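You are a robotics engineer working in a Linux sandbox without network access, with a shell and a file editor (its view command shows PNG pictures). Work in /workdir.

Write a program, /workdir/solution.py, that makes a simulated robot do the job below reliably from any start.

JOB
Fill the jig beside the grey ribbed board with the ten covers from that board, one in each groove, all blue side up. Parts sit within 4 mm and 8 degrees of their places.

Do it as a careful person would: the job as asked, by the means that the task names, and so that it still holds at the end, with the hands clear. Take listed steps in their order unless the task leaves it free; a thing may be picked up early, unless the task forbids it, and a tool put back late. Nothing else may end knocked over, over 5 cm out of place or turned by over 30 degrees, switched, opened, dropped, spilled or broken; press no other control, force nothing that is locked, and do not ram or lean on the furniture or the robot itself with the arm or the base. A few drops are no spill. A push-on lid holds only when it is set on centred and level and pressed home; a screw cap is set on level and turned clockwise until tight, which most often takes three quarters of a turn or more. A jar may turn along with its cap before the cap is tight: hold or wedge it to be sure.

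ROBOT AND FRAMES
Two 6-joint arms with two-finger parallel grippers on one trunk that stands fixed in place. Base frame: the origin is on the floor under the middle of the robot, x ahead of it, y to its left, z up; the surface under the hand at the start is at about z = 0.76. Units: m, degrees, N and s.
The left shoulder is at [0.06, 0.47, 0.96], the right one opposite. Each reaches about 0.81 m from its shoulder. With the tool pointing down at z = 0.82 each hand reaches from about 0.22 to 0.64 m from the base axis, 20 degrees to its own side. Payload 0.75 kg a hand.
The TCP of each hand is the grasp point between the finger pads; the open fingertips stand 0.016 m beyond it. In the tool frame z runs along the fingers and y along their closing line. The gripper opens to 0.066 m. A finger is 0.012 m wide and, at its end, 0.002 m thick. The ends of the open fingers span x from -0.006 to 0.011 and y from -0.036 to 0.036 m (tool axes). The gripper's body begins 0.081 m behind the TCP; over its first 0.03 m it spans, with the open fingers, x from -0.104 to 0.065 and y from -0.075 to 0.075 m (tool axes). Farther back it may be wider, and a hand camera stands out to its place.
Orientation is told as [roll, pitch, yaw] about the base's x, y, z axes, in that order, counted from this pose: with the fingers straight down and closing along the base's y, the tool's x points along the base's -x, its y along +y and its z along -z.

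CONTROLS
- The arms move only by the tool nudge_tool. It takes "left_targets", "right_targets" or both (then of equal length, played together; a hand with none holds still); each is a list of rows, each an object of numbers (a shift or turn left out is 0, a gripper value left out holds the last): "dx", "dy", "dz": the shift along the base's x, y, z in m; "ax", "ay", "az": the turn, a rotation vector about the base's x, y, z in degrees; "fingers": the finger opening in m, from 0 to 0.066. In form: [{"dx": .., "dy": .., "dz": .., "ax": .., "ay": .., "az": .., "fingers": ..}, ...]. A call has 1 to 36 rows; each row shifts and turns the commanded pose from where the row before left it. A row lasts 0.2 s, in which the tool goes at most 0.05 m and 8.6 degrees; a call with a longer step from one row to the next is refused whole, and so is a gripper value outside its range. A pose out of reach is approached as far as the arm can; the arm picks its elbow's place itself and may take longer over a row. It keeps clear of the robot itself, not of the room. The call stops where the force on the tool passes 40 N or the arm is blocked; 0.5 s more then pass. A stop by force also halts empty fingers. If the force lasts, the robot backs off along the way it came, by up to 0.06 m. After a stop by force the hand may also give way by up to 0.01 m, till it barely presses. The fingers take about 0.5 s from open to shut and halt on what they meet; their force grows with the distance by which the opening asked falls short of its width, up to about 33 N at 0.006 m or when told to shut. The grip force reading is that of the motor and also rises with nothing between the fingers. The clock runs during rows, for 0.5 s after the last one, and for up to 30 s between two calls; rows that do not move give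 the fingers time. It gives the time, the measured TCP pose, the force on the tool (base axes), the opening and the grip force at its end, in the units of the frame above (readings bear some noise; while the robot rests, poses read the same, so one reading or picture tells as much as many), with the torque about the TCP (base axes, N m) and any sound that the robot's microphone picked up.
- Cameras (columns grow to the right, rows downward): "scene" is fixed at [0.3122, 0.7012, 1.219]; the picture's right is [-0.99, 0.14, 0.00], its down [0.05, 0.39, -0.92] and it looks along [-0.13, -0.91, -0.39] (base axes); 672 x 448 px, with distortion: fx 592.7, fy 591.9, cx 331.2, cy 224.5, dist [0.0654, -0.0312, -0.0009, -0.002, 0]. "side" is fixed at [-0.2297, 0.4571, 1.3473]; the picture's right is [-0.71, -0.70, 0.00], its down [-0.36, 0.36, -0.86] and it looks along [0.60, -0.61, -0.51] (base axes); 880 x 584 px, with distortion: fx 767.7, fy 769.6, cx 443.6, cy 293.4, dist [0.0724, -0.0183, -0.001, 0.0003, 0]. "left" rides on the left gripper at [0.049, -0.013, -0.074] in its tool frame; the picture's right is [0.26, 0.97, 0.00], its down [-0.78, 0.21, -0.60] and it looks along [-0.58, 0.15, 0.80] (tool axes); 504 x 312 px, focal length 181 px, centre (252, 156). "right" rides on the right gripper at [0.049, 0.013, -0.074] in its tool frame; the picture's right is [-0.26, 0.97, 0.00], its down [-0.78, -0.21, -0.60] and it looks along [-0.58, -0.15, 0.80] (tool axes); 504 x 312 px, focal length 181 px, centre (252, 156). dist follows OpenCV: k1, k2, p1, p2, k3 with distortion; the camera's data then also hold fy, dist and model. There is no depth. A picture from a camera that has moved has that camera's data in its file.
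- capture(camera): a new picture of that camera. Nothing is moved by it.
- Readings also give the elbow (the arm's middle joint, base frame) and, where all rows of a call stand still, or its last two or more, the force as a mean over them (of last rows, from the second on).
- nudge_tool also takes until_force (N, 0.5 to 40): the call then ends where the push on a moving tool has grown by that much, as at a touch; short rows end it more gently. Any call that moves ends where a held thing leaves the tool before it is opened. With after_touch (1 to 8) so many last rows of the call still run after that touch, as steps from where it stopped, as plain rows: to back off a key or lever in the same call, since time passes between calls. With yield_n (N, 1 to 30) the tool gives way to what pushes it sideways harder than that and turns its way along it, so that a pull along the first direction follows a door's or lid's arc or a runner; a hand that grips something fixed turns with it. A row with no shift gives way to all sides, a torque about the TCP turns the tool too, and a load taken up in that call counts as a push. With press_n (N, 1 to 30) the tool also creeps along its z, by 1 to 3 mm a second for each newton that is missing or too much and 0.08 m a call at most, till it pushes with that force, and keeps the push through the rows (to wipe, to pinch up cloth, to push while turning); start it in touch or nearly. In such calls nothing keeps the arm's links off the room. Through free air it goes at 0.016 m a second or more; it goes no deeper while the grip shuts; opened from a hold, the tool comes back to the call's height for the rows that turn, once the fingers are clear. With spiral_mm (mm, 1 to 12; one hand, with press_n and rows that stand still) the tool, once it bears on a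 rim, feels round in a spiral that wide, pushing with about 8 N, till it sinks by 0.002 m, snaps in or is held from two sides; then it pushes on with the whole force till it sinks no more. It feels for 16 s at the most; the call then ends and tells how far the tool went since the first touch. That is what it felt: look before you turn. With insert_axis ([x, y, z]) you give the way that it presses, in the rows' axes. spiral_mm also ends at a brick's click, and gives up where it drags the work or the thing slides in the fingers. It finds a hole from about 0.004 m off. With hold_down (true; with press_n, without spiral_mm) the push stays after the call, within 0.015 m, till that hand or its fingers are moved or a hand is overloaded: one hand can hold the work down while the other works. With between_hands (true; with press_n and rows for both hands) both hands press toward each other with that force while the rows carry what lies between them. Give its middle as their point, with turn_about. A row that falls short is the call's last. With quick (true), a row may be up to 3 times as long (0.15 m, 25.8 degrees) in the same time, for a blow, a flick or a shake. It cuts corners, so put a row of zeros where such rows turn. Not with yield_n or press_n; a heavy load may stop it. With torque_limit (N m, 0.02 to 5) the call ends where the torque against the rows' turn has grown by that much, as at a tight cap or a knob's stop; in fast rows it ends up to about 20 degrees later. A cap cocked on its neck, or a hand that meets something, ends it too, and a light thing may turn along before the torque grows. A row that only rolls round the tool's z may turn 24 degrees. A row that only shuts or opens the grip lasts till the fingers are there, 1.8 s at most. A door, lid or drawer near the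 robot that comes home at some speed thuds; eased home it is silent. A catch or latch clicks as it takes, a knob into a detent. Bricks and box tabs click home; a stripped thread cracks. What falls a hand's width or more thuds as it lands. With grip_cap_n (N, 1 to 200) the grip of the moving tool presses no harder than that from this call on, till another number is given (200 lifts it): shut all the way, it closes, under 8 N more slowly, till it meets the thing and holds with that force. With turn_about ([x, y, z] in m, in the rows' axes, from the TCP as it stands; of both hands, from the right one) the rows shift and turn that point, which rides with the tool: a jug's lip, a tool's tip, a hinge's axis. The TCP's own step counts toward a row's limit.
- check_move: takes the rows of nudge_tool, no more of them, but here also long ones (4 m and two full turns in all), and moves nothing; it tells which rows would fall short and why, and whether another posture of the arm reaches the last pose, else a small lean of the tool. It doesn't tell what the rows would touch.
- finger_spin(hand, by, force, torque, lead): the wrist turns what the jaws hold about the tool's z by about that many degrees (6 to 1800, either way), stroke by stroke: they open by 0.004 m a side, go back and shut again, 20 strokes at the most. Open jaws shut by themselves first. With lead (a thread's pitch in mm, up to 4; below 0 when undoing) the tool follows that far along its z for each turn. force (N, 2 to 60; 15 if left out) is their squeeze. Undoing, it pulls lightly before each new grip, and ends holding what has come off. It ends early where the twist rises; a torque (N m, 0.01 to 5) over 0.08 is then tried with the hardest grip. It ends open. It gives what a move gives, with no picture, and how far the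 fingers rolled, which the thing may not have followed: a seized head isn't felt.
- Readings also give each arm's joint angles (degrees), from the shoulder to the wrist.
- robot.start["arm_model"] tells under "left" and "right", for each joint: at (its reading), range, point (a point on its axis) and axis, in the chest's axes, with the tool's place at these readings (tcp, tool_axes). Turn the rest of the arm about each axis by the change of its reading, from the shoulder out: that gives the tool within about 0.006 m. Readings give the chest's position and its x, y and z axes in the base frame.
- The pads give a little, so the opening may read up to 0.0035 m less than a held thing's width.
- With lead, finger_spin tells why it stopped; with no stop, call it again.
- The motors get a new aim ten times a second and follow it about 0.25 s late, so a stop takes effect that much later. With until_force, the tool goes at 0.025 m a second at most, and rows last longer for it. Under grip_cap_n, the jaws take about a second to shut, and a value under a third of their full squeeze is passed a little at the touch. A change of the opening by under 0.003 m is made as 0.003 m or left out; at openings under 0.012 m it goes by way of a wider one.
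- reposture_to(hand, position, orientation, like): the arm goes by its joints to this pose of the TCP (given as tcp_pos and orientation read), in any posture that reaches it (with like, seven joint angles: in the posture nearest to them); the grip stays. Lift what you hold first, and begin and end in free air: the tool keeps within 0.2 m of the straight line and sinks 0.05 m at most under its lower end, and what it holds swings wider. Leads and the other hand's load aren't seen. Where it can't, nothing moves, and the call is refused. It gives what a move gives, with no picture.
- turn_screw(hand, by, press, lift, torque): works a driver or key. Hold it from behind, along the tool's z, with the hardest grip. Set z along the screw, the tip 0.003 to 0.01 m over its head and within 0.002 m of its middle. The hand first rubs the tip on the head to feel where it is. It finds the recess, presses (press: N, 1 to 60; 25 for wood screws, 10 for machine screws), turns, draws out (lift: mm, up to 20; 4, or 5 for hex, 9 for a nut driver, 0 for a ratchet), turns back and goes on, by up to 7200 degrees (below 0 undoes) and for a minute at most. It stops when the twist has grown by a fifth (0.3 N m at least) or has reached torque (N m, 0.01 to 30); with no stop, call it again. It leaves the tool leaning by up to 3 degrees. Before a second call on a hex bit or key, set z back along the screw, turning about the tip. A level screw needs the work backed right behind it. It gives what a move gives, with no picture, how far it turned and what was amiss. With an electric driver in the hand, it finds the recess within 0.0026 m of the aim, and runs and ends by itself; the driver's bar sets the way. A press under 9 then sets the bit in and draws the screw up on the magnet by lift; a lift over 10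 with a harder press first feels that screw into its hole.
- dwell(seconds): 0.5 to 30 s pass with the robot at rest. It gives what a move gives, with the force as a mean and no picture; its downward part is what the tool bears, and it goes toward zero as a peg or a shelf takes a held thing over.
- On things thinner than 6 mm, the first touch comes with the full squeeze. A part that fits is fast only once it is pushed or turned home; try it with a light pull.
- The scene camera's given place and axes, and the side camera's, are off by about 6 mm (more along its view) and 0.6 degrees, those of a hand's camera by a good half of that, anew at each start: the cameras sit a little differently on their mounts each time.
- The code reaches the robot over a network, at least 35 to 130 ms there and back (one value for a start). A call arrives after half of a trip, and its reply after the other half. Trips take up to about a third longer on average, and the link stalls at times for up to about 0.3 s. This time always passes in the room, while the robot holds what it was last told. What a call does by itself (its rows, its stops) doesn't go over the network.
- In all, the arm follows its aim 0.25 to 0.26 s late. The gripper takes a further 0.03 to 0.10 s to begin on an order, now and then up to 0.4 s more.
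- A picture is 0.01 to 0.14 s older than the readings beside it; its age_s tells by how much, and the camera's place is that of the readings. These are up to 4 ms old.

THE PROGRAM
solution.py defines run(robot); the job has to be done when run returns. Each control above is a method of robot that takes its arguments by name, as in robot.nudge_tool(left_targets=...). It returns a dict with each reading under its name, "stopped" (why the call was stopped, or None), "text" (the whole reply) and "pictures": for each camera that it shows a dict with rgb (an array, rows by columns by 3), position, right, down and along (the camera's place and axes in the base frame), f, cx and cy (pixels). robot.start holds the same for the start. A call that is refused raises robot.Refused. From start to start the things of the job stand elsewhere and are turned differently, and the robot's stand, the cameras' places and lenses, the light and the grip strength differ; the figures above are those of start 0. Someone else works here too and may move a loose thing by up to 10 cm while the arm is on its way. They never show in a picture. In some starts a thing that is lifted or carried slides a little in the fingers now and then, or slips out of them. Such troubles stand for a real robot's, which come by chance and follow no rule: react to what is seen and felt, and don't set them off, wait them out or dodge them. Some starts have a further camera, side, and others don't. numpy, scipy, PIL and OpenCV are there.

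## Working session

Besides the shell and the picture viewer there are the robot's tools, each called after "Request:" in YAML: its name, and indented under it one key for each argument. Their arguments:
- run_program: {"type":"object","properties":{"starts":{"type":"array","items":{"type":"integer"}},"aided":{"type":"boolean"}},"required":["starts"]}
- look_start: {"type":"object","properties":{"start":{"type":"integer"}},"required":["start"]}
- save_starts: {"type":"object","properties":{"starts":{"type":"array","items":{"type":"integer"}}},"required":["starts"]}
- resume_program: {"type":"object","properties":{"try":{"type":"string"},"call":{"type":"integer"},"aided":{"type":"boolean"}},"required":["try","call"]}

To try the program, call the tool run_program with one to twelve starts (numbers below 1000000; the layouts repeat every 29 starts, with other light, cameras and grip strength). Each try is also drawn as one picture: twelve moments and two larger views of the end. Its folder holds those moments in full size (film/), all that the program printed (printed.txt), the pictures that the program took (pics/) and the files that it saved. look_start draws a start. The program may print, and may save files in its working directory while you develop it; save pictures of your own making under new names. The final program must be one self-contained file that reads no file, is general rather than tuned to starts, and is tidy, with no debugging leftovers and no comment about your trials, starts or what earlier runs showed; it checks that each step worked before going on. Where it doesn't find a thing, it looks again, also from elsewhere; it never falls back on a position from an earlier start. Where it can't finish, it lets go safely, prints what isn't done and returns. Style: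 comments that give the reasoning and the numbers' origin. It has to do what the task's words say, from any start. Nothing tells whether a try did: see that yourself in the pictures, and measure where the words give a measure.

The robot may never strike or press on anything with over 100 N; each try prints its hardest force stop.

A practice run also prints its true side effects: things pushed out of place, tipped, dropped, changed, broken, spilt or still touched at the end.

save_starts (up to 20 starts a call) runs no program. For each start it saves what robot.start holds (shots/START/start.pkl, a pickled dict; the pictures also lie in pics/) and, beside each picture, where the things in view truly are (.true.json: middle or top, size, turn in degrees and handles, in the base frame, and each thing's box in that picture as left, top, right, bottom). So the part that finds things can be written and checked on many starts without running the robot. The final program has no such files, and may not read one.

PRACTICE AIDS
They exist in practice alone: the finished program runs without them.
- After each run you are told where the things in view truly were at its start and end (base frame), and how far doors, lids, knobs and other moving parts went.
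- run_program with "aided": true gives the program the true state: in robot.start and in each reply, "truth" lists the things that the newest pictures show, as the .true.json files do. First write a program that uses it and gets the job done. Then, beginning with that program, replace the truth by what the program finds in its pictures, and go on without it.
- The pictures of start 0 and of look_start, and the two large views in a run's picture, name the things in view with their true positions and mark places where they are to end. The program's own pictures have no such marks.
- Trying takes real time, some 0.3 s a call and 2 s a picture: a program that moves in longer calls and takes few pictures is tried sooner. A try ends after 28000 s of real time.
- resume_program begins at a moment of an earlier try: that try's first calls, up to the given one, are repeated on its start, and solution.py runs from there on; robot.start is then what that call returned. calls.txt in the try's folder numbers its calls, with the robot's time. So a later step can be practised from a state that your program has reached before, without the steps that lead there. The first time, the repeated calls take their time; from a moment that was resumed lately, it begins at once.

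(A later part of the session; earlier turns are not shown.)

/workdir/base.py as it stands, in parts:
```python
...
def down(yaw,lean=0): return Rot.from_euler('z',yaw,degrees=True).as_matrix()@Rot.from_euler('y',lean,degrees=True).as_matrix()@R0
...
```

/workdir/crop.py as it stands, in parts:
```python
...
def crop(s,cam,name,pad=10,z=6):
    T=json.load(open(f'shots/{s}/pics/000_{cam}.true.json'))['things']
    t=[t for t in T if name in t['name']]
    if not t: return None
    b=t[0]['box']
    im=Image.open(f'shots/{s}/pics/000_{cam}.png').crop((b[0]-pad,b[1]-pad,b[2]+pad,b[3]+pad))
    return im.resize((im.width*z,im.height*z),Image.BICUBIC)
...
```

```bash
cd /workdir; ls runs/004_start0 runs/004_start0/*/; cut -c1-200 runs/004_start0/printed.txt | head -120
```

```text
runs/004_start0:
calls.txt
film
film.png
log.pkl
pics
printed.txt
solution.py

runs/004_start0/film/:
00_0s.png
01_11s.png
02_13s.png
03_24s.png
04_35s.png
05_41s.png
06_52s.png
07_58s.png
08_69s.png
09_81s.png
10_86s.png
11_97s.png

runs/004_start0/pics/:
000_left.json
000_left.png
000_right.json
000_right.png
000_scene.json
000_scene.png
000_side.json
000_side.png
003_right.json
003_right.png
006_right.json
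006_right.png
008_right.json
008_right.png
010_right.json
010_right.png
013_right.json
013_right.png
015_right.json
015_right.png
016_side.json
016_side.png
017_scene.json
017_scene.png
<class 'list'>
null right t 0.8 cmd [ 260.3 -128.1 1092.1] err [0.1 0.  0. ] [0. 0. 0.] F [-0.4  0.9  0.8] w 0.066 0.1 q [59.7  8.2  0.  73.5  0.  99.  59.5] None []
t: 0.8
left_tcp_pos: [0.2787, 0.082, 1.0602]
left_orientation: [0.7, 0.3, 0.0]
left_wrist_force: [0.1, 0.0, 0.0]
left_mean force: [0.46, -0.62, 0.31]
left_wrist_torque: [0.06, 0.09, 0.02]
left_width: 0.066
left_gripper_force: 0.1
left_joint angles: [60.6, 18.1, 0.0, 65.5, 0.0, 97.1, 60.5]
left_elbow: [0.1341, 0.3389, 1.227]
right_tcp_pos: [0.2604, -0.1281, 1.0921]
right_orientation: [-0.6, 0.3, 0.1]
right_wrist_force: [-0.4, 0.9, 0.8]
right_mean force: [0.09, 0.52, 0.56]
right_wrist_torque: [0.02, 0.06, 0.02]
right_width: 0.066
right_gripper_force: 0.1
right_joint angles: [59.7, 8.2, 0.0, 73.5, 0.0, 99.0, 59.5]
right_elbow: [0.1111, -0.382, 1.248]
right joints allow a turn about the tool's z of: [110.0, -230.0]
chest position: [0.0001, -0.0, 0.9602]
chest axes: [[1.0, 0.0, 0.0], [0.0, 1.0, 0.0], [0.0, 0.0, 1.0]]
dict_keys(['stopped', 'text', 't', 'left_tcp_pos', 'left_orientation', 'left_wrist_force', 'left_mean force', 'left_wrist_torque', 'left_width', 'left_gripper_force', 'left_joint angles', 'left_elbow'
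 right t 3.7 cmd [ 349. -108.  900.] err [-1.4 -1.7  5.8] [ 0.4  1.1 -0.3] F [1.  1.4 2.5] w 0.066 0.0 q [ 50.9  24.8   0.   85.    1.1  70.5 -33.2] None []
taken
dict_keys(['stopped', 'text', 'taken', 'truth', 'pictures'])
 right t 5.6 cmd [ 349. -108.  825.] err [ 0.2 -1.3  6. ] [ 0.5  1.1 -0.3] F [0.5 0.5 3.5] w 0.066 0.0 q [ 50.8  31.2   0.   89.9   1.3  59.3 -33.6] None []
 right t 7.3 cmd [ 349. -108.  825.] err [-0.7 -2.5  4.5] [ 0.1  1.4 -0.1] F [-2.1 -2.6  0.7] w 0.04 0.1 q [ 50.8  31.4   0.   89.9   1.3  59.5 -33.8] None []
 right t 9.1 cmd [ 349. -108.  825.] err [-0.8 -2.2  4.1] [ 0.1  1.3 -0.1] F [1.1 1.  1.4] w 0.02 0.0 q [ 50.9  31.5   0.   89.9   1.2  59.3 -33.7] None []
 right t 10.9 cmd [ 349. -108.  825.] err [-1.1 -2.6  3.6] [ 0.   1.2 -0.1] F [-0.6  0.1  0.8] w 0.012 0.0 q [ 50.9  31.5   0.   90.    1.1  59.3 -33.7] None []
 right t 12.6 cmd [ 349. -108.  825.] err [-1.4 -2.7  3.2] [-0.1  1.2 -0.1] F [0.9 1.2 2.1] w 0.0 25.5 q [ 50.9  31.5   0.   90.    1.   59.3 -33.5] None []
ax0 right t 13.8 cmd [ 350. -108.  825.] err [-2.5 -2.7  2.7] [-0.1  1.2 -0.1] F [-0.7  0.2  0.1] w 0.0 26.0 q [ 50.9  31.5   0.   90.1   1.   59.3 -33.5] None []
ax0 right t 14.6 cmd [ 351. -108.  825.] err [-3.4 -2.8  2.7] [-0.1  1.2 -0.1] F [-1.9 -1.5  1.3] w 0.0 25.5 q [ 50.9  31.5   0.   90.1   1.   59.3 -33.5] None []
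ax0 right t 15.4 cmd [ 352. -108.  825.] err [-3.5 -3.3  2.7] [-0.1  1.2 -0.2] F [-2.8 -3.1  2. ] w 0.0 26.0 q [ 50.8  31.5   0.   90.1   1.   59.3 -33.6] None []
ax0 right t 16.3 cmd [ 353. -108.  825.] err [-4.1 -3.5  2.4] [-0.1  1.2 -0.2] F [-3.9 -5.   1.2] w 0.0 25.0 q [ 50.8  31.6   0.   90.    1.   59.3 -33.6] None []
ax0 right t 17.1 cmd [ 354. -108.  825.] err [-4.8 -3.7  2.5] [-0.1  1.2 -0.2] F [-4.  -5.6  1.9] w 0.0 25.9 q [ 50.7  31.6   0.   90.    1.   59.3 -33.7] None []
ax0 right t 18.0 cmd [ 355. -108.  825.] err [-4.6 -3.4  1.9] [-0.2  1.3 -0.2] F [-4.8 -6.   0.7] w 0.0 25.9 q [ 50.6  31.9   0.   89.6   1.   59.5 -33.8] None []
ax0 right t 18.8 cmd [ 356. -108.  825.] err [-5.1 -3.6  2. ] [-0.2  1.3 -0.2] F [-4.4 -3.6  0.6] w 0.0 25.7 q [ 50.5  31.9   0.   89.6   1.   59.5 -33.8] None []
ax0 right t 19.6 cmd [ 357. -108.  825.] err [-5.  -3.5  1.4] [-0.2  1.3 -0.2] F [-5.6 -5.4  0.6] w 0.0 25.3 q [ 50.4  32.1   0.   89.3   1.   59.6 -34. ] None []
ax0 right t 20.4 cmd [ 356. -108.  825.] err [-3.6 -3.6  1.5] [-0.2  1.3 -0.2] F [-3.9 -3.9  0.8] w 0.0 26.1 q [ 50.4  32.1   0.   89.3   1.   59.6 -34. ] None []
ax0 right t 21.2 cmd [ 355. -108.  825.] err [-2.5 -3.5  1.4] [-0.2  1.3 -0.2] F [-1.  -1.9  1.5] w 0.0 26.2 q [ 50.4  32.1   0.   89.3   1.   59.6 -34. ] None []
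ax0 right t 22.1 cmd [ 354. -108.  825.] err [-1.6 -3.6  1.3] [-0.2  1.3 -0.1] F [1.3 2.  1. ] w 0.0 25.7 q [ 50.4  32.1   0.   89.3   1.   59.6 -34. ] None []
ax0 right t 22.9 cmd [ 353. -108.  825.] err [-1.2 -3.   1.1] [-0.2  1.2 -0.1] F [2.2 1.2 0.5] w 0.0 25.9 q [ 50.5  32.1   0.   89.3   1.   59.5 -34. ] None []
ax0 right t 23.7 cmd [ 352. -108.  825.] err [-0.5 -3.1  0.9] [-0.2  1.3 -0. ] F [2.7 2.6 0.9] w 0.0 26.1 q [ 50.5  32.2   0.   89.3   1.   59.5 -34. ] None []
ax0 right t 24.5 cmd [ 351. -108.  825.] err [-0.4 -3.5 -0.2] [-0.3  1.3 -0.1] F [1.5 3.  0.9] w 0.0 25.5 q [ 50.6  32.2   0.   89.5   1.   59.4 -33.9] None []
ax0 right t 25.4 cmd [ 350. -108.  825.] err [-0.1 -4.2 -1.4] [-0.3  1.4 -0.1] F [3.1 2.9 1. ] w 0.0 25.6 q [ 50.6  32.2   0.   89.9   1.   59.2 -33.9] None []
ax0 right t 26.2 cmd [ 349. -108.  825.] err [-0.5 -4.2 -2.2] [-0.4  1.4  0.1] F [2.8 3.6 0.5] w 0.0 26.2 q [ 50.7  32.2   0.   90.    1.   59.1 -33.9] None []
ax0 right t 27.0 cmd [ 348. -108.  825.] err [-0.8 -4.6 -3.2] [-0.5  1.6 -0. ] F [3.2 4.  0.5] w 0.0 25.8 q [ 50.8  32.1   0.   90.3   1.   59.  -33.8] None []
ax0 right t 27.8 cmd [ 347. -108.  825.] err [ 0.  -4.7 -3.3] [-0.5  1.6 -0. ] F [3.  3.2 0.6] w 0.0 25.7 q [ 50.9  32.1   0.   90.3   1.   59.  -33.7] None []
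ax0 right t 28.7 cmd [ 346. -108.  825.] err [-0.9 -5.3 -4.9] [-0.6  1.7 -0. ] F [3.3 3.4 0.3] w 0.0 25.8 q [ 51.   32.1   0.   90.7   1.   58.8 -33.6] None []
ax0 right t 29.5 cmd [ 345. -108.  825.] err [-1.  -4.8 -4.9] [-0.6  1.7 -0. ] F [ 2.6  2.5 -0.9] w 0.0 25.7 q [ 51.1  32.1   0.   90.8   1.   58.8 -33.5] None []
ax0 right t 30.3 cmd [ 344. -108.  825.] err [-0.9 -5.1 -5.5] [-0.7  1.7 -0. ] F [4.7 5.3 0.5] w 0.0 25.7 q [ 51.2  32.1   0.   90.9   1.   58.7 -33.4] None []
ax0 right t 31.1 cmd [ 343. -108.  825.] err [-0.7 -5.1 -6.3] [-0.7  1.8 -0. ] F [ 4.7  4.3 -0.6] w 0.0 25.4 q [ 51.3  32.1   0.   91.1   1.   58.6 -33.3] None []
ax0 right t 31.9 cmd [ 342. -108.  825.] err [-0.6 -5.7 -6.9] [-0.8  1.8 -0. ] F [ 2.8  4.3 -0.3] w 0.0 25.9 q [ 51.3  32.1   0.   91.3   1.   58.5 -33.3] None []
ax0 right t 32.8 cmd [ 341. -108.  825.] err [-1.5 -5.9 -8.2] [-1.   1.9 -0. ] F [ 4.5  5.1 -2.1] w 0.0 25.9 q [ 51.5  32.1   0.   91.6   1.   58.4 -33.1] None []
ax0 right t 33.6 cmd [ 342. -108.  825.] err [-2.7 -5.9 -8.2] [-1.   1.9 -0. ] F [ 1.7  1.5 -1.7] w 0.0 25.9 q [ 51.5  32.1   0.   91.6   1.   58.4 -33.1] None []
ax0 right t 34.4 cmd [ 343. -108.  825.] err [-3.6 -5.8 -8.1] [-1.   1.9 -0. ] F [ 0.6  0.7 -1.3] w 0.0 25.9 q [ 51.5  32.    0.   91.6   1.   58.4 -33.1] None []
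ax0 right t 35.2 cmd [ 344. -108.  825.] err [-4.5 -5.7 -7.9] [-0.9  1.9 -0. ] F [-0.8 -2.3 -2. ] w 0.0 25.8 q [ 51.5  32.    0.   91.5   1.   58.4 -33.1] None []
ax0 right t 36.1 cmd [ 345. -108.  825.] err [-5.  -5.8 -7.7] [-0.9  1.9 -0. ] F [-1.4 -1.8 -0.7] w 0.0 26.4 q [ 51.4  32.    0.   91.5   1.   58.4 -33.1] None []
ax0 right t 36.9 cmd [ 346. -108.  825.] err [-5.5 -6.1 -7.1] [-0.9  1.9 -0.1] F [-4.  -3.2 -2.2] w 0.0 25.8 q [ 51.4  32.    0.   91.4   1.   58.4 -33.1] None []
ax0 right t 37.7 cmd [ 347. -108.  825.] err [-5.3 -5.4 -6. ] [-0.8  1.8 -0.1] F [-3.  -3.7 -0.9] w 0.0 25.7 q [ 51.3  32.    0.   91.2   1.   58.6 -33.2] None []
ax0 right t 38.5 cmd [ 348. -108.  825.] err [-5.4 -5.3 -5.1] [-0.8  1.8 -0.1] F [-3.1 -4.9 -1.2] w 0.0 25.4 q [ 51.2  32.    0.   91.    1.   58.8 -33.3] None []
ax0 right t 39.3 cmd [ 349. -108.  825.] err [-5.  -5.  -4.1] [-0.6  1.7 -0.1] F [-3.4 -4.9 -1.6] w 0.0 25.8 q [ 51.1  32.    0.   90.7   1.   58.9 -33.4] None []
ax1 right t 40.2 cmd [ 349. -107.  825.] err [-4.7 -5.9 -3.9] [-0.6  1.7 -0.1] F [-3.6 -4.4 -0.5] w 0.0 25.9 q [ 51.1  32.    0.   90.7   1.   58.9 -33.4] None []
ax1 right t 41.0 cmd [ 349. -106.  825.] err [-3.9 -5.5 -2.5] [-0.5  1.6 -0.1] F [-3.8 -4.1 -1.3] w 0.0 26.0 q [ 51.1  32.    0.   90.3   1.   59.1 -33.4] None []
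ax1 right t 41.8 cmd [ 349. -105.  825.] err [-3.7 -6.3 -2.3] [-0.4  1.6 -0.1] F [-4.3 -5.4  0. ] w 0.0 25.9 q [ 51.1  32.    0.   90.3   1.   59.1 -33.4] None []
ax1 right t 42.6 cmd [ 349. -104.  825.] err [-2.4 -5.6 -0.5] [-0.3  1.4 -0.1] F [-4.5 -6.  -0.2] w 0.0 25.7 q [ 51.1  32.    0.   89.9   1.1  59.2 -33.4] None []
ax1 right t 43.5 cmd [ 349. -103.  825.] err [-2.2 -6.4 -0.4] [-0.3  1.4 -0.1] F [-4.5 -5.3 -0.1] w 0.0 26.0 q [ 51.1  32.1   0.   89.8   1.1  59.3 -33.4] None []
ax1 right t 44.3 cmd [ 349. -102.  825.] err [-1.7 -6.8  0.4] [-0.2  1.3 -0.1] F [-4.4 -5.8  0.3] w 0.0 26.1 q [ 51.1  32.1   0.   89.6   1.1  59.3 -33.4] None []
ax1 right t 45.1 cmd [ 349. -101.  825.] err [-1.9 -6.5  0.9] [-0.1  1.3 -0. ] F [-4.7 -5.9  0.3] w 0.0 25.9 q [ 51.2  32.1   0.   89.5   1.1  59.4 -33.3] None []
ax1 right t 46.0 cmd [ 349. -100.  825.] err [-2.4 -6.5  0.6] [-0.2  1.3 -0. ] F [-4.7 -6.   1.2] w 0.0 25.6 q [ 51.4  32.2   0.   89.3   1.1  59.4 -33.2] None []
ax1 right t 46.8 cmd [ 349. -101.  825.] err [-2.3 -5.3  0.7] [-0.1  1.3 -0. ] F [-3.1 -4.5  1.4] w 0.0 25.8 q [ 51.4  32.3   0.   89.2   1.1  59.4 -33.2] None []
ax1 right t 47.7 cmd [ 349. -102.  825.] err [-2.3 -4.3  0.7] [-0.1  1.3 -0. ] F [-0.8 -1.9  0.3] w 0.0 25.9 q [ 51.4  32.3   0.   89.2   1.1  59.4 -33.2] None []
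ax1 right t 48.5 cmd [ 349. -103.  825.] err [-2.3 -3.3  0.6] [-0.1  1.3 -0. ] F [0.4 0.3 0.2] w 0.0 25.6 q [ 51.4  32.3   0.   89.2   1.1  59.4 -33.2] None []
ax1 right t 49.3 cmd [ 349. -104.  825.] err [-2.2 -2.7  0.3] [-0.2  1.3 -0.1] F [2.4 3.6 1.2] w 0.0 26.2 q [ 51.3  32.3   0.   89.3   1.1  59.4 -33.2] None []
ax1 right t 50.1 cmd [ 349. -105.  825.] err [-2.1 -2.3 -0.2] [-0.2  1.3 -0.1] F [1.1 2.9 1.5] w 0.0 25.6 q [ 51.3  32.3   0.   89.3   1.1  59.4 -33.2] None []
ax1 right t 51.0 cmd [ 349. -106.  825.] err [-2.5 -2.7 -1.6] [-0.3  1.4 -0.1] F [2.3 3.2 0.8] w 0.0 26.0 q [ 51.2  32.3   0.   89.6   1.1  59.3 -33.3] None []
ax1 right t 51.8 cmd [ 349. -107.  825.] err [-3.3 -3.1 -2.7] [-0.5  1.6 -0.1] F [3.5 4.6 0.2] w 0.0 25.9 q [ 51.1  32.3   0.   89.9   1.1  59.2 -33.3] None []
ax1 right t 52.6 cmd [ 349. -108.  825.] err [-3.4 -2.3 -2.8] [-0.5  1.7 -0.1] F [2.  3.8 0.2] w 0.0 26.3 q [ 51.1  32.3   0.   90.    1.1  59.2 -33.3] None []
ax1 right t 53.5 cmd [ 349. -109.  825.] err [-3.3 -3.1 -4.4] [-0.6  1.7 -0.1] F [ 3.4  5.2 -0.2] w 0.0 26.0 q [ 51.   32.3   0.   90.3   1.1  59.  -33.5] None []
ax1 right t 54.3 cmd [ 349. -110.  825.] err [-3.2 -3.1 -4.9] [-0.6  1.8 -0.1] F [3.4 4.5 0.4] w 0.0 26.0 q [ 50.9  32.3   0.   90.5   1.1  58.9 -33.6] None []
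ax1 right t 55.1 cmd [ 349. -111.  825.] err [-4.3 -3.3 -6.4] [-0.8  1.9 -0.1] F [ 4.3  4.6 -1. ] w 0.0 25.1 q [ 50.9  32.3   0.   90.8   1.1  58.8 -33.6] None []
ax1 right t 55.9 cmd [ 349. -112.  825.] err [-4.4 -3.9 -7.6] [-0.9  1.9 -0.1] F [ 4.5  4.8 -1.3] w 0.0 25.3 q [ 50.8  32.2   0.   91.1   1.1  58.6 -33.7] None []
ax1 right t 56.8 cmd [ 349. -113.  825.] err [-3.6 -3.6 -7.6] [-0.9  1.9 -0.1] F [ 3.8  5.4 -1.7] w 0.0 25.9 q [ 50.7  32.2   0.   91.2   1.1  58.6 -33.8] None []
ax1 right t 57.6 cmd [ 349. -114.  825.] err [-4.9 -3.8 -8.7] [-1.   2.  -0.1] F [ 4.5  5.3 -1.4] w 0.0 25.3 q [ 50.7  32.2   0.   91.5   1.1  58.5 -33.9] None []
ax1 right t 58.4 cmd [ 349. -115.  825.] err [-4.5 -3.9 -9.2] [-1.1  2.1 -0.1] F [ 4.9  6.7 -1.7] w 0.0 25.7 q [ 50.6  32.2   0.   91.6   1.1  58.4 -34. ] None []
ax1 right t 59.2 cmd [ 349. -116.  825.] err [-4.5 -4.1 -9.9] [-1.1  2.1 -0. ] F [ 4.5  6.6 -0.9] w 0.0 25.8 q [ 50.5  32.2   0.   91.8   1.1  58.3 -34.1] None []
ax1 right t 60.1 cmd [ 349. -115.  825.] err [-4.5 -5.2 -9.9] [-1.1  2.1 -0. ] F [ 3.5  5.  -1.2] w 0.0 26.0 q [ 50.5  32.1   0.   91.8   1.1  58.3 -34.1] None []
ax1 right t 60.9 cmd [ 349. -114.  825.] err [-4.5 -6.2 -9.8] [-1.1  2.1 -0. ] F [ 1.2  1.2 -1.8] w 0.0 25.1 q [ 50.5  32.1   0.   91.8   1.1  58.3 -34.1] None []
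ax1 right t 61.7 cmd [ 349. -113.  825.] err [-4.5 -7.1 -9.6] [-1.1  2.1 -0. ] F [ 0.2  0.3 -1.7] w 0.0 25.9 q [ 50.5  32.1   0.   91.8   1.1  58.3 -34.1] None []
ax1 right t 62.6 cmd [ 349. -112.  825.] err [-4.7 -7.7 -9.4] [-1.1  2.1 -0. ] F [-2.4 -1.9 -2.9] w 0.0 25.4 q [ 50.5  32.1   0.   91.8   1.1  58.3 -34.1] None []
ax1 right t 63.4 cmd [ 349. -111.  825.] err [-4.7 -8.  -9.3] [-1.1  2.1 -0. ] F [-1.5 -2.2 -2. ] w 0.0 25.3 q [ 50.6  32.1   0.   91.8   1.1  58.3 -34.1] None []
ax1 right t 64.2 cmd [ 349. -110.  825.] err [-4.8 -7.6 -7.9] [-1.  2. -0.] F [-1.9 -3.9 -2.7] w 0.0 26.0 q [ 50.7  32.1   0.   91.5   1.1  58.5 -33.9] None []
ax1 right t 65.0 cmd [ 349. -109.  825.] err [-4.7 -8.4 -7.6] [-0.9  2.  -0. ] F [-2.8 -3.1 -0.5] w 0.0 26.1 q [ 50.7  32.1   0.   91.4   1.1  58.5 -33.9] None []
ax1 right t 65.8 cmd [ 349. -108.  825.] err [-4.  -7.4 -5.7] [-0.7  1.8 -0. ] F [-3.  -3.9 -1.6] w 0.0 25.9 q [ 50.8  32.1   0.   91.    1.1  58.7 -33.8] None []
ax2 right t 66.7 cmd [ 349. -108.  826.] err [-3.9 -7.2 -6.2] [-0.7  1.9 -0. ] F [-2.6 -4.6 -1. ] w 0.0 25.0 q [ 50.8  32.1   0.   90.9   1.1  58.8 -33.8] None []
ax2 right t 67.5 cmd [ 349. -108.  827.] err [-4.1 -7.1 -6.6] [-0.8  1.9 -0. ] F [-2.7 -4.5 -2.1] w 0.0 26.0 q [ 50.8  32.1   0.   90.8   1.1  59.1 -33.8] None []
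ax2 right t 68.3 cmd [ 349. -108.  828.] err [-4.4 -7.4 -7.4] [-1.  2. -0.] F [-3.3 -2.2 -0.7] w 0.0 25.7 q [ 50.8  32.1   0.   90.7   1.1  59.3 -33.8] None []
ax2 right t 69.1 cmd [ 349. -108.  829.] err [-4.3 -7.2 -8.1] [-1.  2. -0.] F [-1.6 -2.1 -1.5] w 0.0 26.1 q [ 50.8  32.    0.   90.7   1.1  59.3 -33.8] None []
ax2 right t 69.9 cmd [ 349. -108.  830.] err [-4.5 -7.4 -9. ] [-1.1  2.1 -0. ] F [-2.1 -2.5 -2. ] w 0.0 26.0 q [ 50.8  32.    0.   90.7   1.1  59.5 -33.8] None []
ax2 right t 70.8 cmd [ 349. -108.  831.] err [-4.4 -7.2 -9.7] [-1.   2.1 -0. ] F [-0.9 -1.  -2.6] w 0.0 25.8 q [ 50.8  32.    0.   90.6   1.1  59.5 -33.8] None []
ax2 right t 71.6 cmd [ 349. -108.  832.] err [ -4.6  -7.4 -10.5] [-1.1  2.1 -0. ] F [-0.8 -1.7 -2.1] w 0.0 25.4 q [ 50.8  32.    0.   90.6   1.1  59.7 -33.8] None []
ax2 right t 72.5 cmd [ 349. -108.  833.] err [ -4.8  -7.5 -11.3] [-1.2  2.2 -0. ] F [ 0.1  0.4 -2.6] w 0.0 26.3 q [ 50.9  32.    0.   90.6   1.1  59.8 -33.8] None []
ax2 right t 73.3 cmd [ 349. -108.  832.] err [ -4.7  -7.3 -10. ] [-1.2  2.2 -0. ] F [-1.3 -0.7 -1.7] w 0.0 25.9 q [ 50.9  32.    0.   90.5   1.1  59.8 -33.8] None []
ax2 right t 74.1 cmd [ 349. -108.  831.] err [-4.6 -7.1 -8.8] [-1.1  2.1 -0. ] F [-0.3 -0.1 -1.4] w 0.0 25.1 q [ 50.9  32.    0.   90.5   1.1  59.8 -33.8] None []
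ax2 right t 75.0 cmd [ 349. -108.  830.] err [-4.5 -7.1 -7.5] [-1.1  2.1 -0. ] F [-0.9 -1.2 -0.7] w 0.0 25.9 q [ 50.9  32.    0.   90.5   1.1  59.8 -33.8] None []
ax2 right t 75.8 cmd [ 349. -108.  829.] err [-4.  -6.5 -6.4] [-0.9  2.  -0. ] F [ 0.2  1.2 -0.9] w 0.0 25.8 q [ 50.9  32.    0.   90.5   1.1  59.6 -33.8] None []
ax2 right t 76.6 cmd [ 349. -108.  828.] err [-3.8 -6.2 -5.3] [-0.8  1.9 -0. ] F [ 0.6  0.4 -0.2] w 0.0 25.6 q [ 50.9  31.9   0.   90.5   1.1  59.5 -33.8] None []
ax2 right t 77.4 cmd [ 349. -108.  827.] err [-3.  -5.5 -4.3] [-0.6  1.7 -0. ] F [ 0.6  1.1 -0.3] w 0.0 26.1 q [ 50.9  31.9   0.   90.5   1.1  59.2 -33.8] None []
ax2 right t 78.2 cmd [ 349. -108.  826.] err [-3.  -5.5 -3.3] [-0.6  1.7 -0. ] F [0.2 0.1 0. ] w 0.0 26.0 q [ 50.9  31.9   0.   90.5   1.1  59.2 -33.8] None []
ax2 right t 79.0 cmd [ 349. -108.  825.] err [-2.8 -5.2 -2.3] [-0.5  1.7 -0. ] F [0.  0.5 0.3] w 0.0 25.7 q [ 50.9  31.9   0.   90.5   1.1  59.1 -33.8] None []
ax2 right t 79.9 cmd [ 349. -108.  824.] err [-2.6 -4.9 -1.3] [-0.4  1.6 -0. ] F [-0.7 -0.2  0.5] w 0.0 25.7 q [ 50.9  31.9   0.   90.5   1.1  59.  -33.8] None []
ax2 right t 80.7 cmd [ 349. -108.  823.] err [-2.5 -4.8 -0.3] [-0.3  1.5 -0. ] F [0.1 0.6 0.2] w 0.0 25.5 q [ 50.9  31.9   0.   90.5   1.1  58.9 -33.8] None []
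ax2 right t 81.5 cmd [ 349. -108.  822.] err [-2.2 -4.4  0.6] [-0.3  1.4 -0. ] F [ 0.7 -0.3  0.3] w 0.0 25.5 q [ 50.9  31.9   0.   90.5   1.1  58.8 -33.7] None []
ax2 right t 82.3 cmd [ 349. -108.  821.] err [-1.7 -3.8  1.5] [-0.1  1.3 -0. ] F [-0.9 -0.9  1.9] w 0.0 25.9 q [ 50.9  32.    0.   90.5   1.1  58.5 -33.7] None []
ax2 right t 83.2 cmd [ 349. -108.  820.] err [-1.7 -3.8  2.4] [-0.1  1.3 -0. ] F [-1.8 -1.6  1.9] w 0.0 25.9 q [ 50.9  32.    0.   90.5   1.1  58.5 -33.7] None []
ax2 right t 84.0 cmd [ 349. -108.  819.] err [-1.1 -2.8  3.1] [0.1 1.1 0. ] F [0.8 0.6 1.2] w 0.0 25.9 q [ 50.9  32.    0.   90.5   1.1  58.2 -33.7] None []
ax2 right t 84.8 cmd [ 349. -108.  818.] err [-1.2 -2.9  3.9] [0.1 1.1 0. ] F [-0.5 -0.7  2.4] w 0.0 25.6 q [ 50.9  32.    0.   90.5   1.1  58.1 -33.7] None []
```

View /workdir/runs/004_start0/film.png

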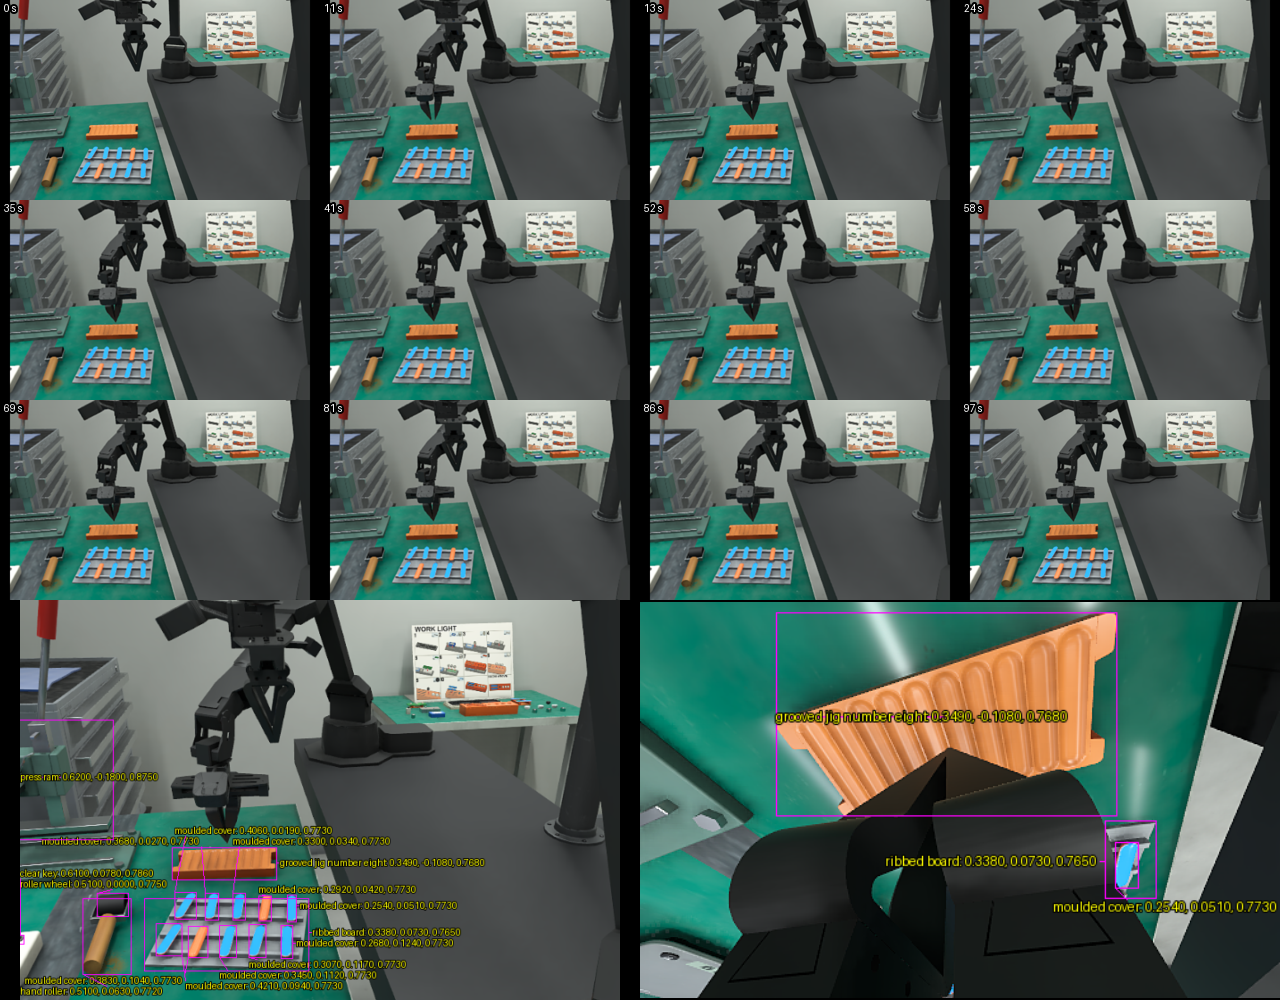

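```bash
cd /workdir; cat > mont.py <<'E'
import sys
from PIL import Image,ImageDraw
def mont(files,out,cols=3,z=1.0,crop=None):
    ims=[]
    for f in files:
        im=Image.open(f).convert('RGB') if isinstance(f,str) else Image.fromarray(f)
        if crop: im=im.crop(crop)
        im=im.resize((int(im.width*z),int(im.height*z)),Image.BICUBIC)
        if isinstance(f,str): ImageDraw.Draw(im).text((2,2),f.split('/')[-1],fill=(255,255,0))
        ims.append(im)
    w=max(i.width for i in ims);h=max(i.height for i in ims)
    W=Image.new('RGB',(w*cols,h*((len(ims)+cols-1)//cols)))
    for i,im in enumerate(ims): W.paste(im,((i%cols)*w,(i//cols)*h))
    W.save(out)
if __name__=='__main__':
    mont(sys.argv[4:],sys.argv[1],int(sys.argv[2]),float(sys.argv[3]))
E
python3 mont.py v/m.png 2 1.8 runs/004_start0/pics/0{03,06,08,10,13,15}_right.png; head -20 runs/004_start0/calls.txt
```

```text
1 0.8 s nudge_tool
2 3.7 s nudge_tool
3 3.8 s capture
4 5.6 s nudge_tool
5 5.7 s capture
6 7.3 s nudge_tool
7 7.5 s capture
8 9.1 s nudge_tool
9 9.2 s capture
10 10.9 s nudge_tool
11 11.0 s capture
12 12.6 s nudge_tool
13 12.7 s capture
14 12.8 s capture
15 12.9 s capture
16 13.8 s nudge_tool
17 14.6 s nudge_tool
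18 15.4 s nudge_tool
19 16.3 s nudge_tool
20 17.1 s nudge_tool
```

View /workdir/v/m.png

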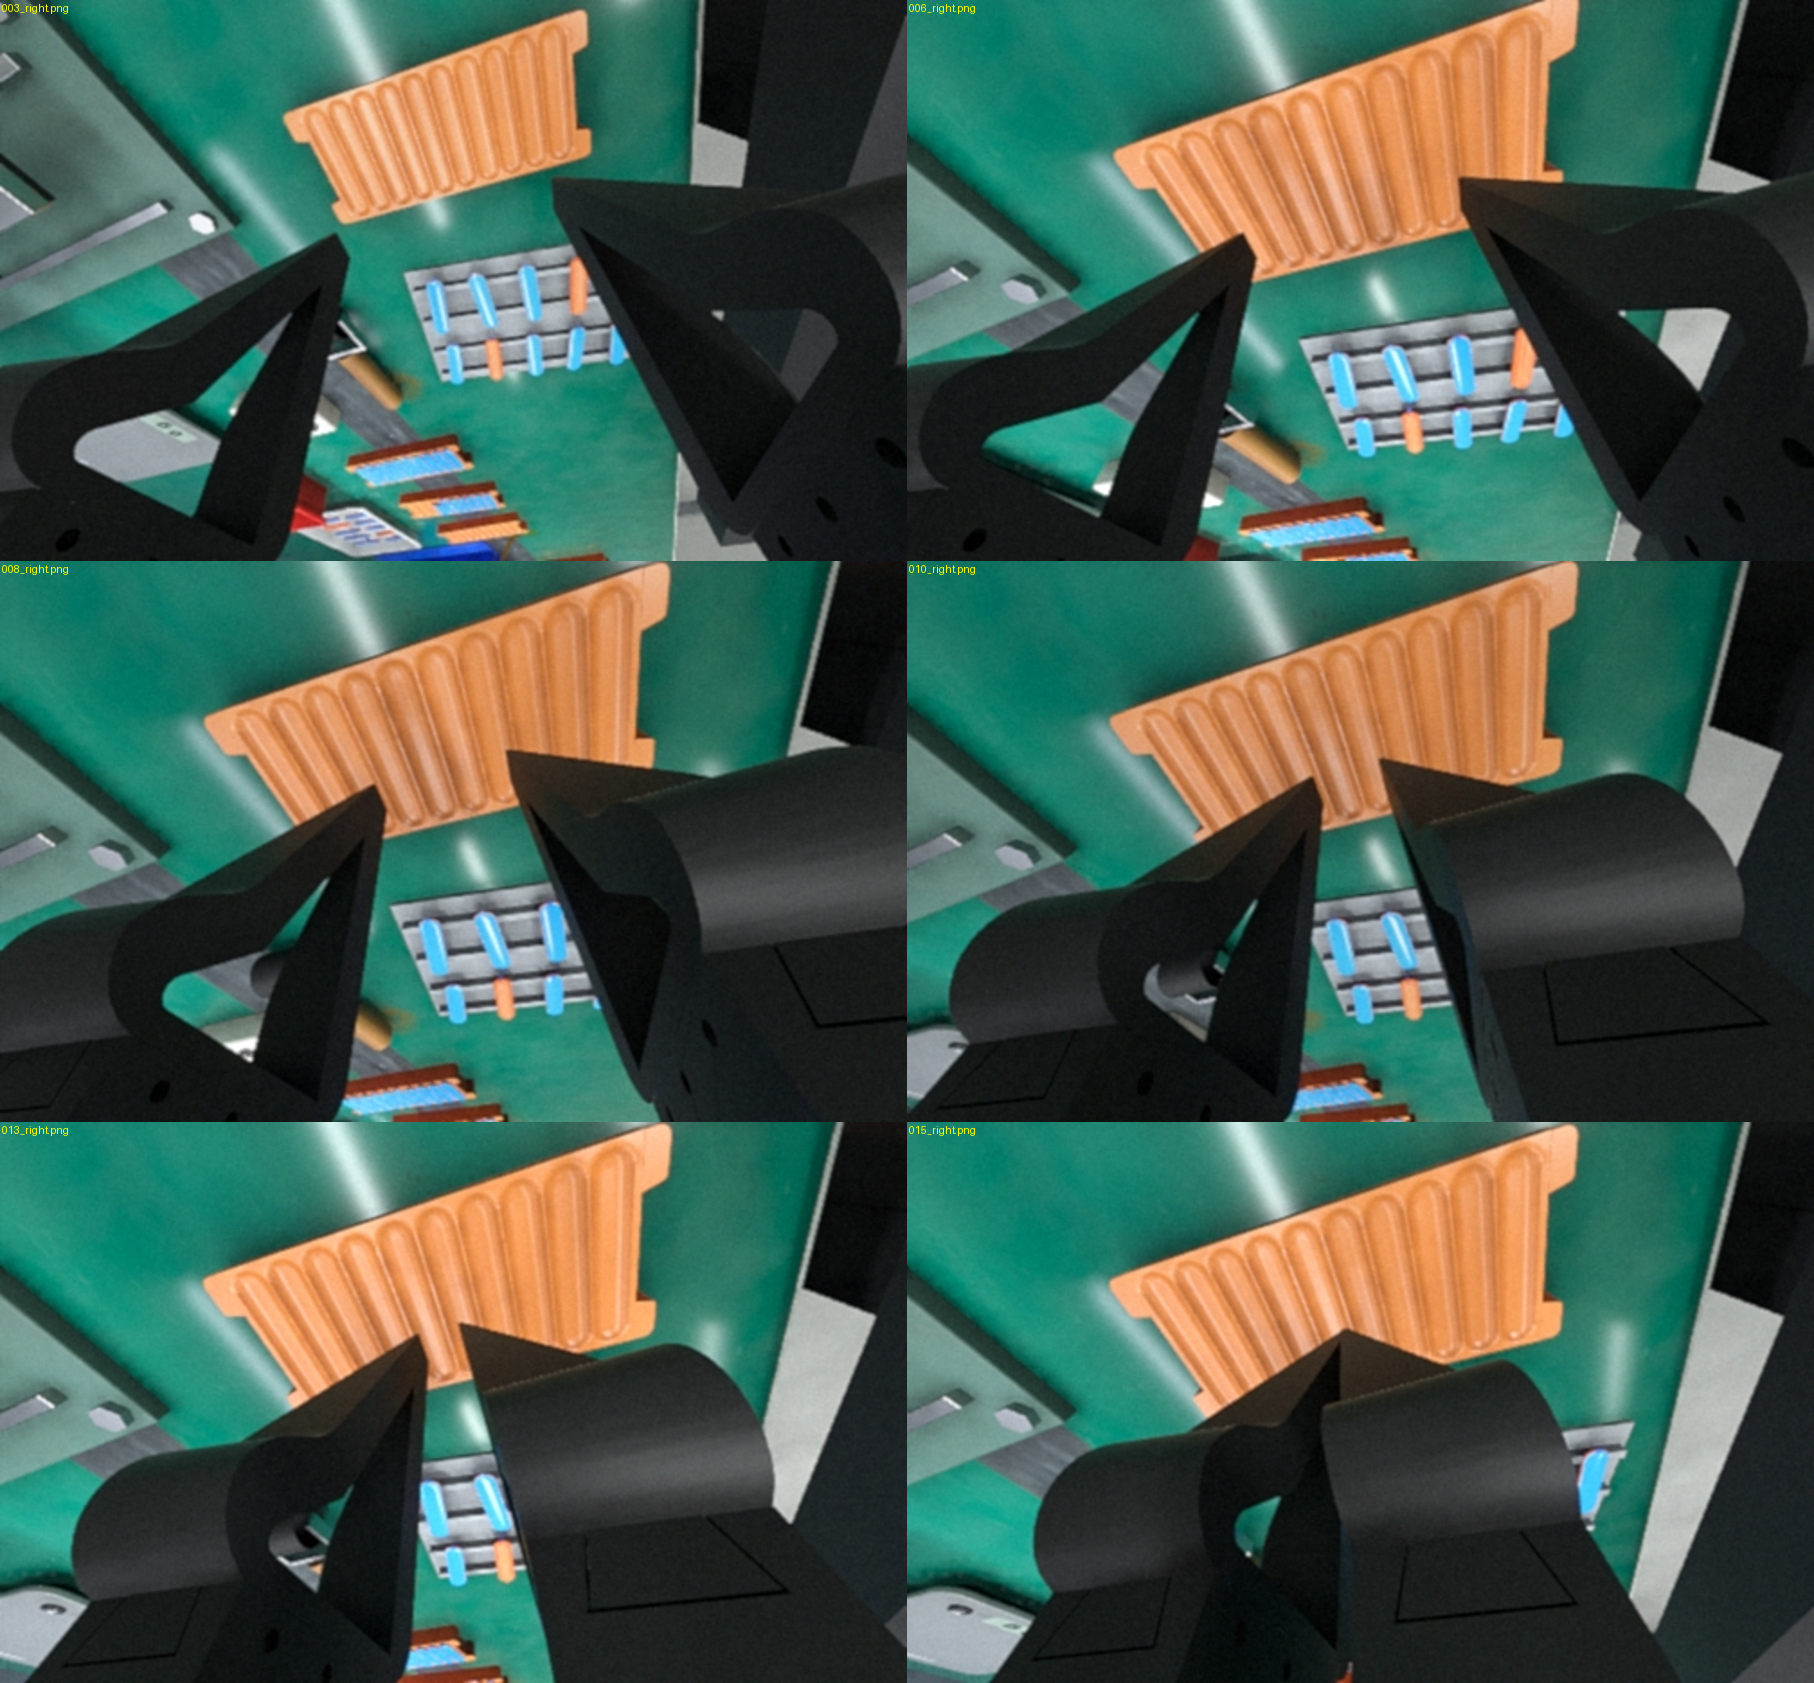

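```bash
cd /workdir; cat > kin.py <<'E'
import numpy as np
from scipy.spatial.transform import Rotation as Rot
class Chain:
    def __init__(s,start,side):
        m=start['arm_model'][side];J=[0,1,3,4,5,6]
        o=np.array([0,0,0.96])
        s.q0=np.radians(m['at'])[J];s.pt=np.array(m['point'])[J]+o;s.ax=np.array(m['axis'])[J];s.ax/=np.linalg.norm(s.ax,axis=1)[:,None]
        s.p0=np.array(m['tcp'])+o;s.R0=Rot.from_matrix(np.array(m['tool_axes']).T).as_matrix();s.lim=np.radians(m['range'])[J]
    def fk(s,q,jac=False):
        R=np.eye(3);t=np.zeros(3);P=[];A=[]
        for i in range(6):
            P.append(R@s.pt[i]+t);A.append(R@s.ax[i])
            r=Rot.from_rotvec(s.ax[i]*(q[i]-s.q0[i])).as_matrix()
            t=t+R@(s.pt[i]-r@s.pt[i]);R=R@r
        p=R@s.p0+t;R=R@s.R0
        if jac:
            A=np.array(A);return p,R,np.vstack([np.cross(A,p-np.array(P)).T,A.T])
        return p,R
    def ik(s,p,R,q):
        q=np.array(q,float)
        for _ in range(60):
            p1,R1,J=s.fk(q,True);e=np.r_[p-p1,Rot.from_matrix(R@R1.T).as_rotvec()]
            if np.abs(e).max()<1e-7:break
            d=np.linalg.solve(J.T@J+1e-6*np.eye(6),J.T@e);q+=d*min(1,0.3/np.abs(d).max())
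        return q
E
cat > a1.py <<'E'
import re,pickle,numpy as np
from base import *;from kin import *
st=pickle.load(open('shots/0/start.pkl','rb'));ch=Chain(st,'right')
print(ch.R0, np.array(st['arm_model']['right']['tool_axes']))
R=down(84)
C=[];Q=[]
for l in open('runs/004_start0/printed.txt'):
    if ' cmd ' not in l or 'null' in l: continue
    v=[np.array(x.split(),float) for x in re.findall(r'\[([^\]]+)\]',l)]
    q=np.radians(v[4][[0,1,3,4,5,6]])
    c=ch.ik(v[0]/1e3,R,q);qq=ch.ik((v[0]+v[1])/1e3,Rot.from_rotvec(v[2],degrees=True).as_matrix()@R,q)
    C.append(c);Q.append(qq)
    if len(C)<4:print(np.degrees(qq-q).round(2))
C=np.degrees(C);Q=np.degrees(Q)
try:
    import matplotlib
except Exception as e: print(e)
np.set_printoptions(linewidth=200,suppress=True)
for i in range(0,len(C),3):print(i,(C[i]-Q[i]).round(2),(Q[i]-Q[0]).round(2))
E
python3 a1.py
```

```text
[[-0.99998469 -0.00177911 -0.00524051]
 [-0.00172135  0.99993796 -0.01100504]
 [ 0.00525977 -0.01099585 -0.99992571]] [[-1.     -0.0017  0.0053]
 [-0.0018  0.9999 -0.011 ]
 [-0.0052 -0.011  -0.9999]]
[ 0.02  0.08 -0.08  0.05  0.12 -0.01]
[-0.03  0.06 -0.09  0.04 -0.02 -0.06]
[-0.03  0.06 -0.1   0.01  0.09 -0.05]
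No module named 'matplotlib'
0 [ 0.48  0.55  0.26 -1.17 -1.2   0.57] [0. 0. 0. 0. 0. 0.]
3 [ 0.56  0.35  0.28 -1.24 -1.37  1.1 ] [ -0.08   6.61   4.91   0.07 -11.16  -0.52]
6 [ 0.34  0.39 -0.12 -1.01 -1.11  0.77] [  0.03   6.66   5.12  -0.16 -11.34  -0.29]
9 [ 0.25  0.63 -0.61 -1.01 -0.85  0.58] [ -0.16   6.74   5.06  -0.17 -11.34  -0.39]
12 [ 0.17  0.62 -0.7  -1.02 -0.91  0.5 ] [ -0.37   7.05   4.58  -0.16 -11.03  -0.59]
15 [ 0.41  0.28 -0.21 -1.02 -1.06  0.73] [ -0.51   7.29   4.28  -0.16 -10.97  -0.73]
18 [ 0.57 -0.03  0.24 -1.02 -1.2   1.1 ] [ -0.38   7.29   4.4   -0.16 -11.08  -0.81]
21 [ 0.64 -0.32  0.08 -0.97 -0.95  1.25] [ -0.16   7.28   5.11  -0.21 -11.58  -0.67]
24 [ 0.74 -0.61 -0.01 -1.1  -0.92  1.32] [  0.03   7.27   5.75  -0.07 -11.86  -0.46]
27 [ 0.75 -0.88  0.15 -1.13 -0.95  1.35] [  0.31   7.24   6.13  -0.04 -12.07  -0.2 ]
30 [ 0.57 -0.95 -0.17 -1.02 -0.85  1.12] [  0.59   7.21   6.63  -0.16 -12.25   0.14]
33 [ 0.36 -0.64 -0.62 -1.08 -0.64  0.95] [  0.5    7.19   6.54  -0.09 -12.22   0.01]
36 [ 0.28 -0.31 -0.62 -1.06 -0.83  0.74] [  0.29   7.16   6.    -0.12 -11.79  -0.07]
39 [ 0.45  0.04 -0.66 -1.09 -0.78  0.92] [  0.18   7.17   5.39  -0.09 -11.54  -0.2 ]
42 [ 0.67  0.36 -0.77 -1.05 -0.71  1.11] [  0.19   7.23   4.8   -0.13 -11.29  -0.16]
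45 [ 0.65  0.58 -0.94 -1.03 -0.61  1.18] [  0.44   7.4    4.27  -0.14 -11.07   0.01]
48 [ 0.44  0.21 -0.25 -1.11 -0.85  1.01] [  0.42   7.39   4.28  -0.07 -11.16  -0.05]
51 [ 0.36 -0.2  -0.01 -1.05 -0.9   0.81] [  0.27   7.41   4.74  -0.12 -11.42  -0.08]
54 [ 0.33 -0.6   0.07 -1.1  -1.02  0.81] [  0.07   7.43   5.35  -0.07 -11.62  -0.32]
57 [ 0.28 -0.93 -0.06 -1.06 -0.91  0.74] [ -0.11   7.38   6.17  -0.11 -12.03  -0.48]
60 [ 0.28 -1.25  0.15 -1.09 -1.08  0.77] [ -0.35   7.33   6.64  -0.09 -12.16  -0.74]
63 [ 0.46 -1.03 -0.39 -1.08 -0.77  1.05] [ -0.45   7.24   6.95  -0.09 -12.38  -0.94]
66 [ 0.58 -0.73 -0.82 -1.08 -0.63  1.17] [ -0.34   7.31   6.7   -0.09 -12.2   -0.82]
69 [ 0.61 -0.21 -0.94 -1.11 -0.54  1.2 ] [ -0.13   7.16   6.13  -0.06 -11.99  -0.63]
72 [ 0.55 -0.54 -0.73 -1.07 -0.78  1.12] [ -0.08   7.19   5.79  -0.11 -11.33  -0.54]
75 [ 0.57 -0.82 -0.73 -1.16 -0.56  1.18] [ -0.09   7.18   5.66  -0.02 -11.11  -0.6 ]
78 [ 0.53 -0.93 -0.6  -1.1  -0.79  1.1 ] [ -0.05   7.19   5.49  -0.08 -10.74  -0.52]
81 [ 0.55 -0.54 -0.5  -1.14 -0.93  1.14] [ -0.07   7.09   5.52  -0.04 -11.03  -0.57]
84 [ 0.55 -0.21 -0.38 -1.09 -0.95  1.12] [ -0.07   7.07   5.53  -0.08 -11.44  -0.55]
87 [ 0.56  0.16 -0.37 -1.14 -0.97  1.16] [ -0.08   7.     5.64  -0.04 -11.84  -0.58]
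90 [ 0.54  0.39 -0.18 -1.11 -1.11  1.13] [ -0.07   7.08   5.57  -0.07 -12.13  -0.55]
93 [ 0.55  0.61 -0.06 -1.15 -1.09  1.16] [ -0.07   7.17   5.56  -0.02 -12.57  -0.59]
96 [ 0.52  0.23 -0.13 -1.09 -0.86  1.1 ] [ -0.04   7.24   5.52  -0.08 -12.38  -0.53]
99 [ 0.5  -0.1  -0.29 -1.05 -0.73  1.05] [ -0.02   7.26   5.56  -0.12 -12.08  -0.48]
102 [ 0.56 -0.27 -0.37 -1.24 -0.75  1.21] [ -0.08   7.22   5.56   0.07 -11.78  -0.64]
```

```bash
cd /workdir; cat > rect.py <<'E'
import json,numpy as np,cv2,pickle,sys
from scipy.spatial.transform import Rotation as Rot
def proj(c,P):
    Rm=np.array([c['right'],c['down'],c['along']]);X=(P-np.array(c['position']))@Rm.T
    x=X[...,0]/X[...,2];y=X[...,1]/X[...,2]
    if 'dist' in c:
        k1,k2,p1,p2,k3=c['dist'];r=x*x+y*y;g=1+k1*r+k2*r*r+k3*r**3
        x,y=x*g+2*p1*x*y+p2*(r+2*x*x),y*g+p1*(r+2*y*y)+2*p2*x*y
    return np.stack([c['f']*x+c['cx'],c.get('fy',c['f'])*y+c['cy']],-1)
def rect(c,centre,yaw,z,hx,hy,res=0.00025):
    u,v=np.meshgrid(np.arange(-hx,hx,res),np.arange(-hy,hy,res))
    a=np.radians(yaw);P=np.stack([centre[0]+u*np.cos(a)-v*np.sin(a),centre[1]+u*np.sin(a)+v*np.cos(a),u*0+z],-1)
    px=proj(c,P).astype(np.float32)-0.5
    return cv2.remap(c['rgb'],px[...,0],px[...,1],cv2.INTER_CUBIC)
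if __name__=='__main__':
    from PIL import Image
    L=pickle.load(open('runs/004_start0/log.pkl','rb'))
    ims=[rect(L[0][2]['pictures']['right'],[0.349,-0.108],84+90,0.776,0.11,0.065)]
    for s,cam in [(9,'side'),(23,'side'),(24,'side')]:
        d=pickle.load(open(f'shots/{s}/start.pkl','rb'))
        t=[t for t in json.load(open(f'shots/{s}/pics/000_{cam}.true.json'))['things'] if 'jig' in t['name']][0]
        ims.append(rect(d['pictures'][cam],t['centre'],t['yaw']+90,0.776,0.11,0.065))
    Image.fromarray(np.vstack([np.hstack(ims[:2]),np.hstack(ims[2:])])).save('v/m.png')
E
python3 rect.py
```

```text
(no output)
```

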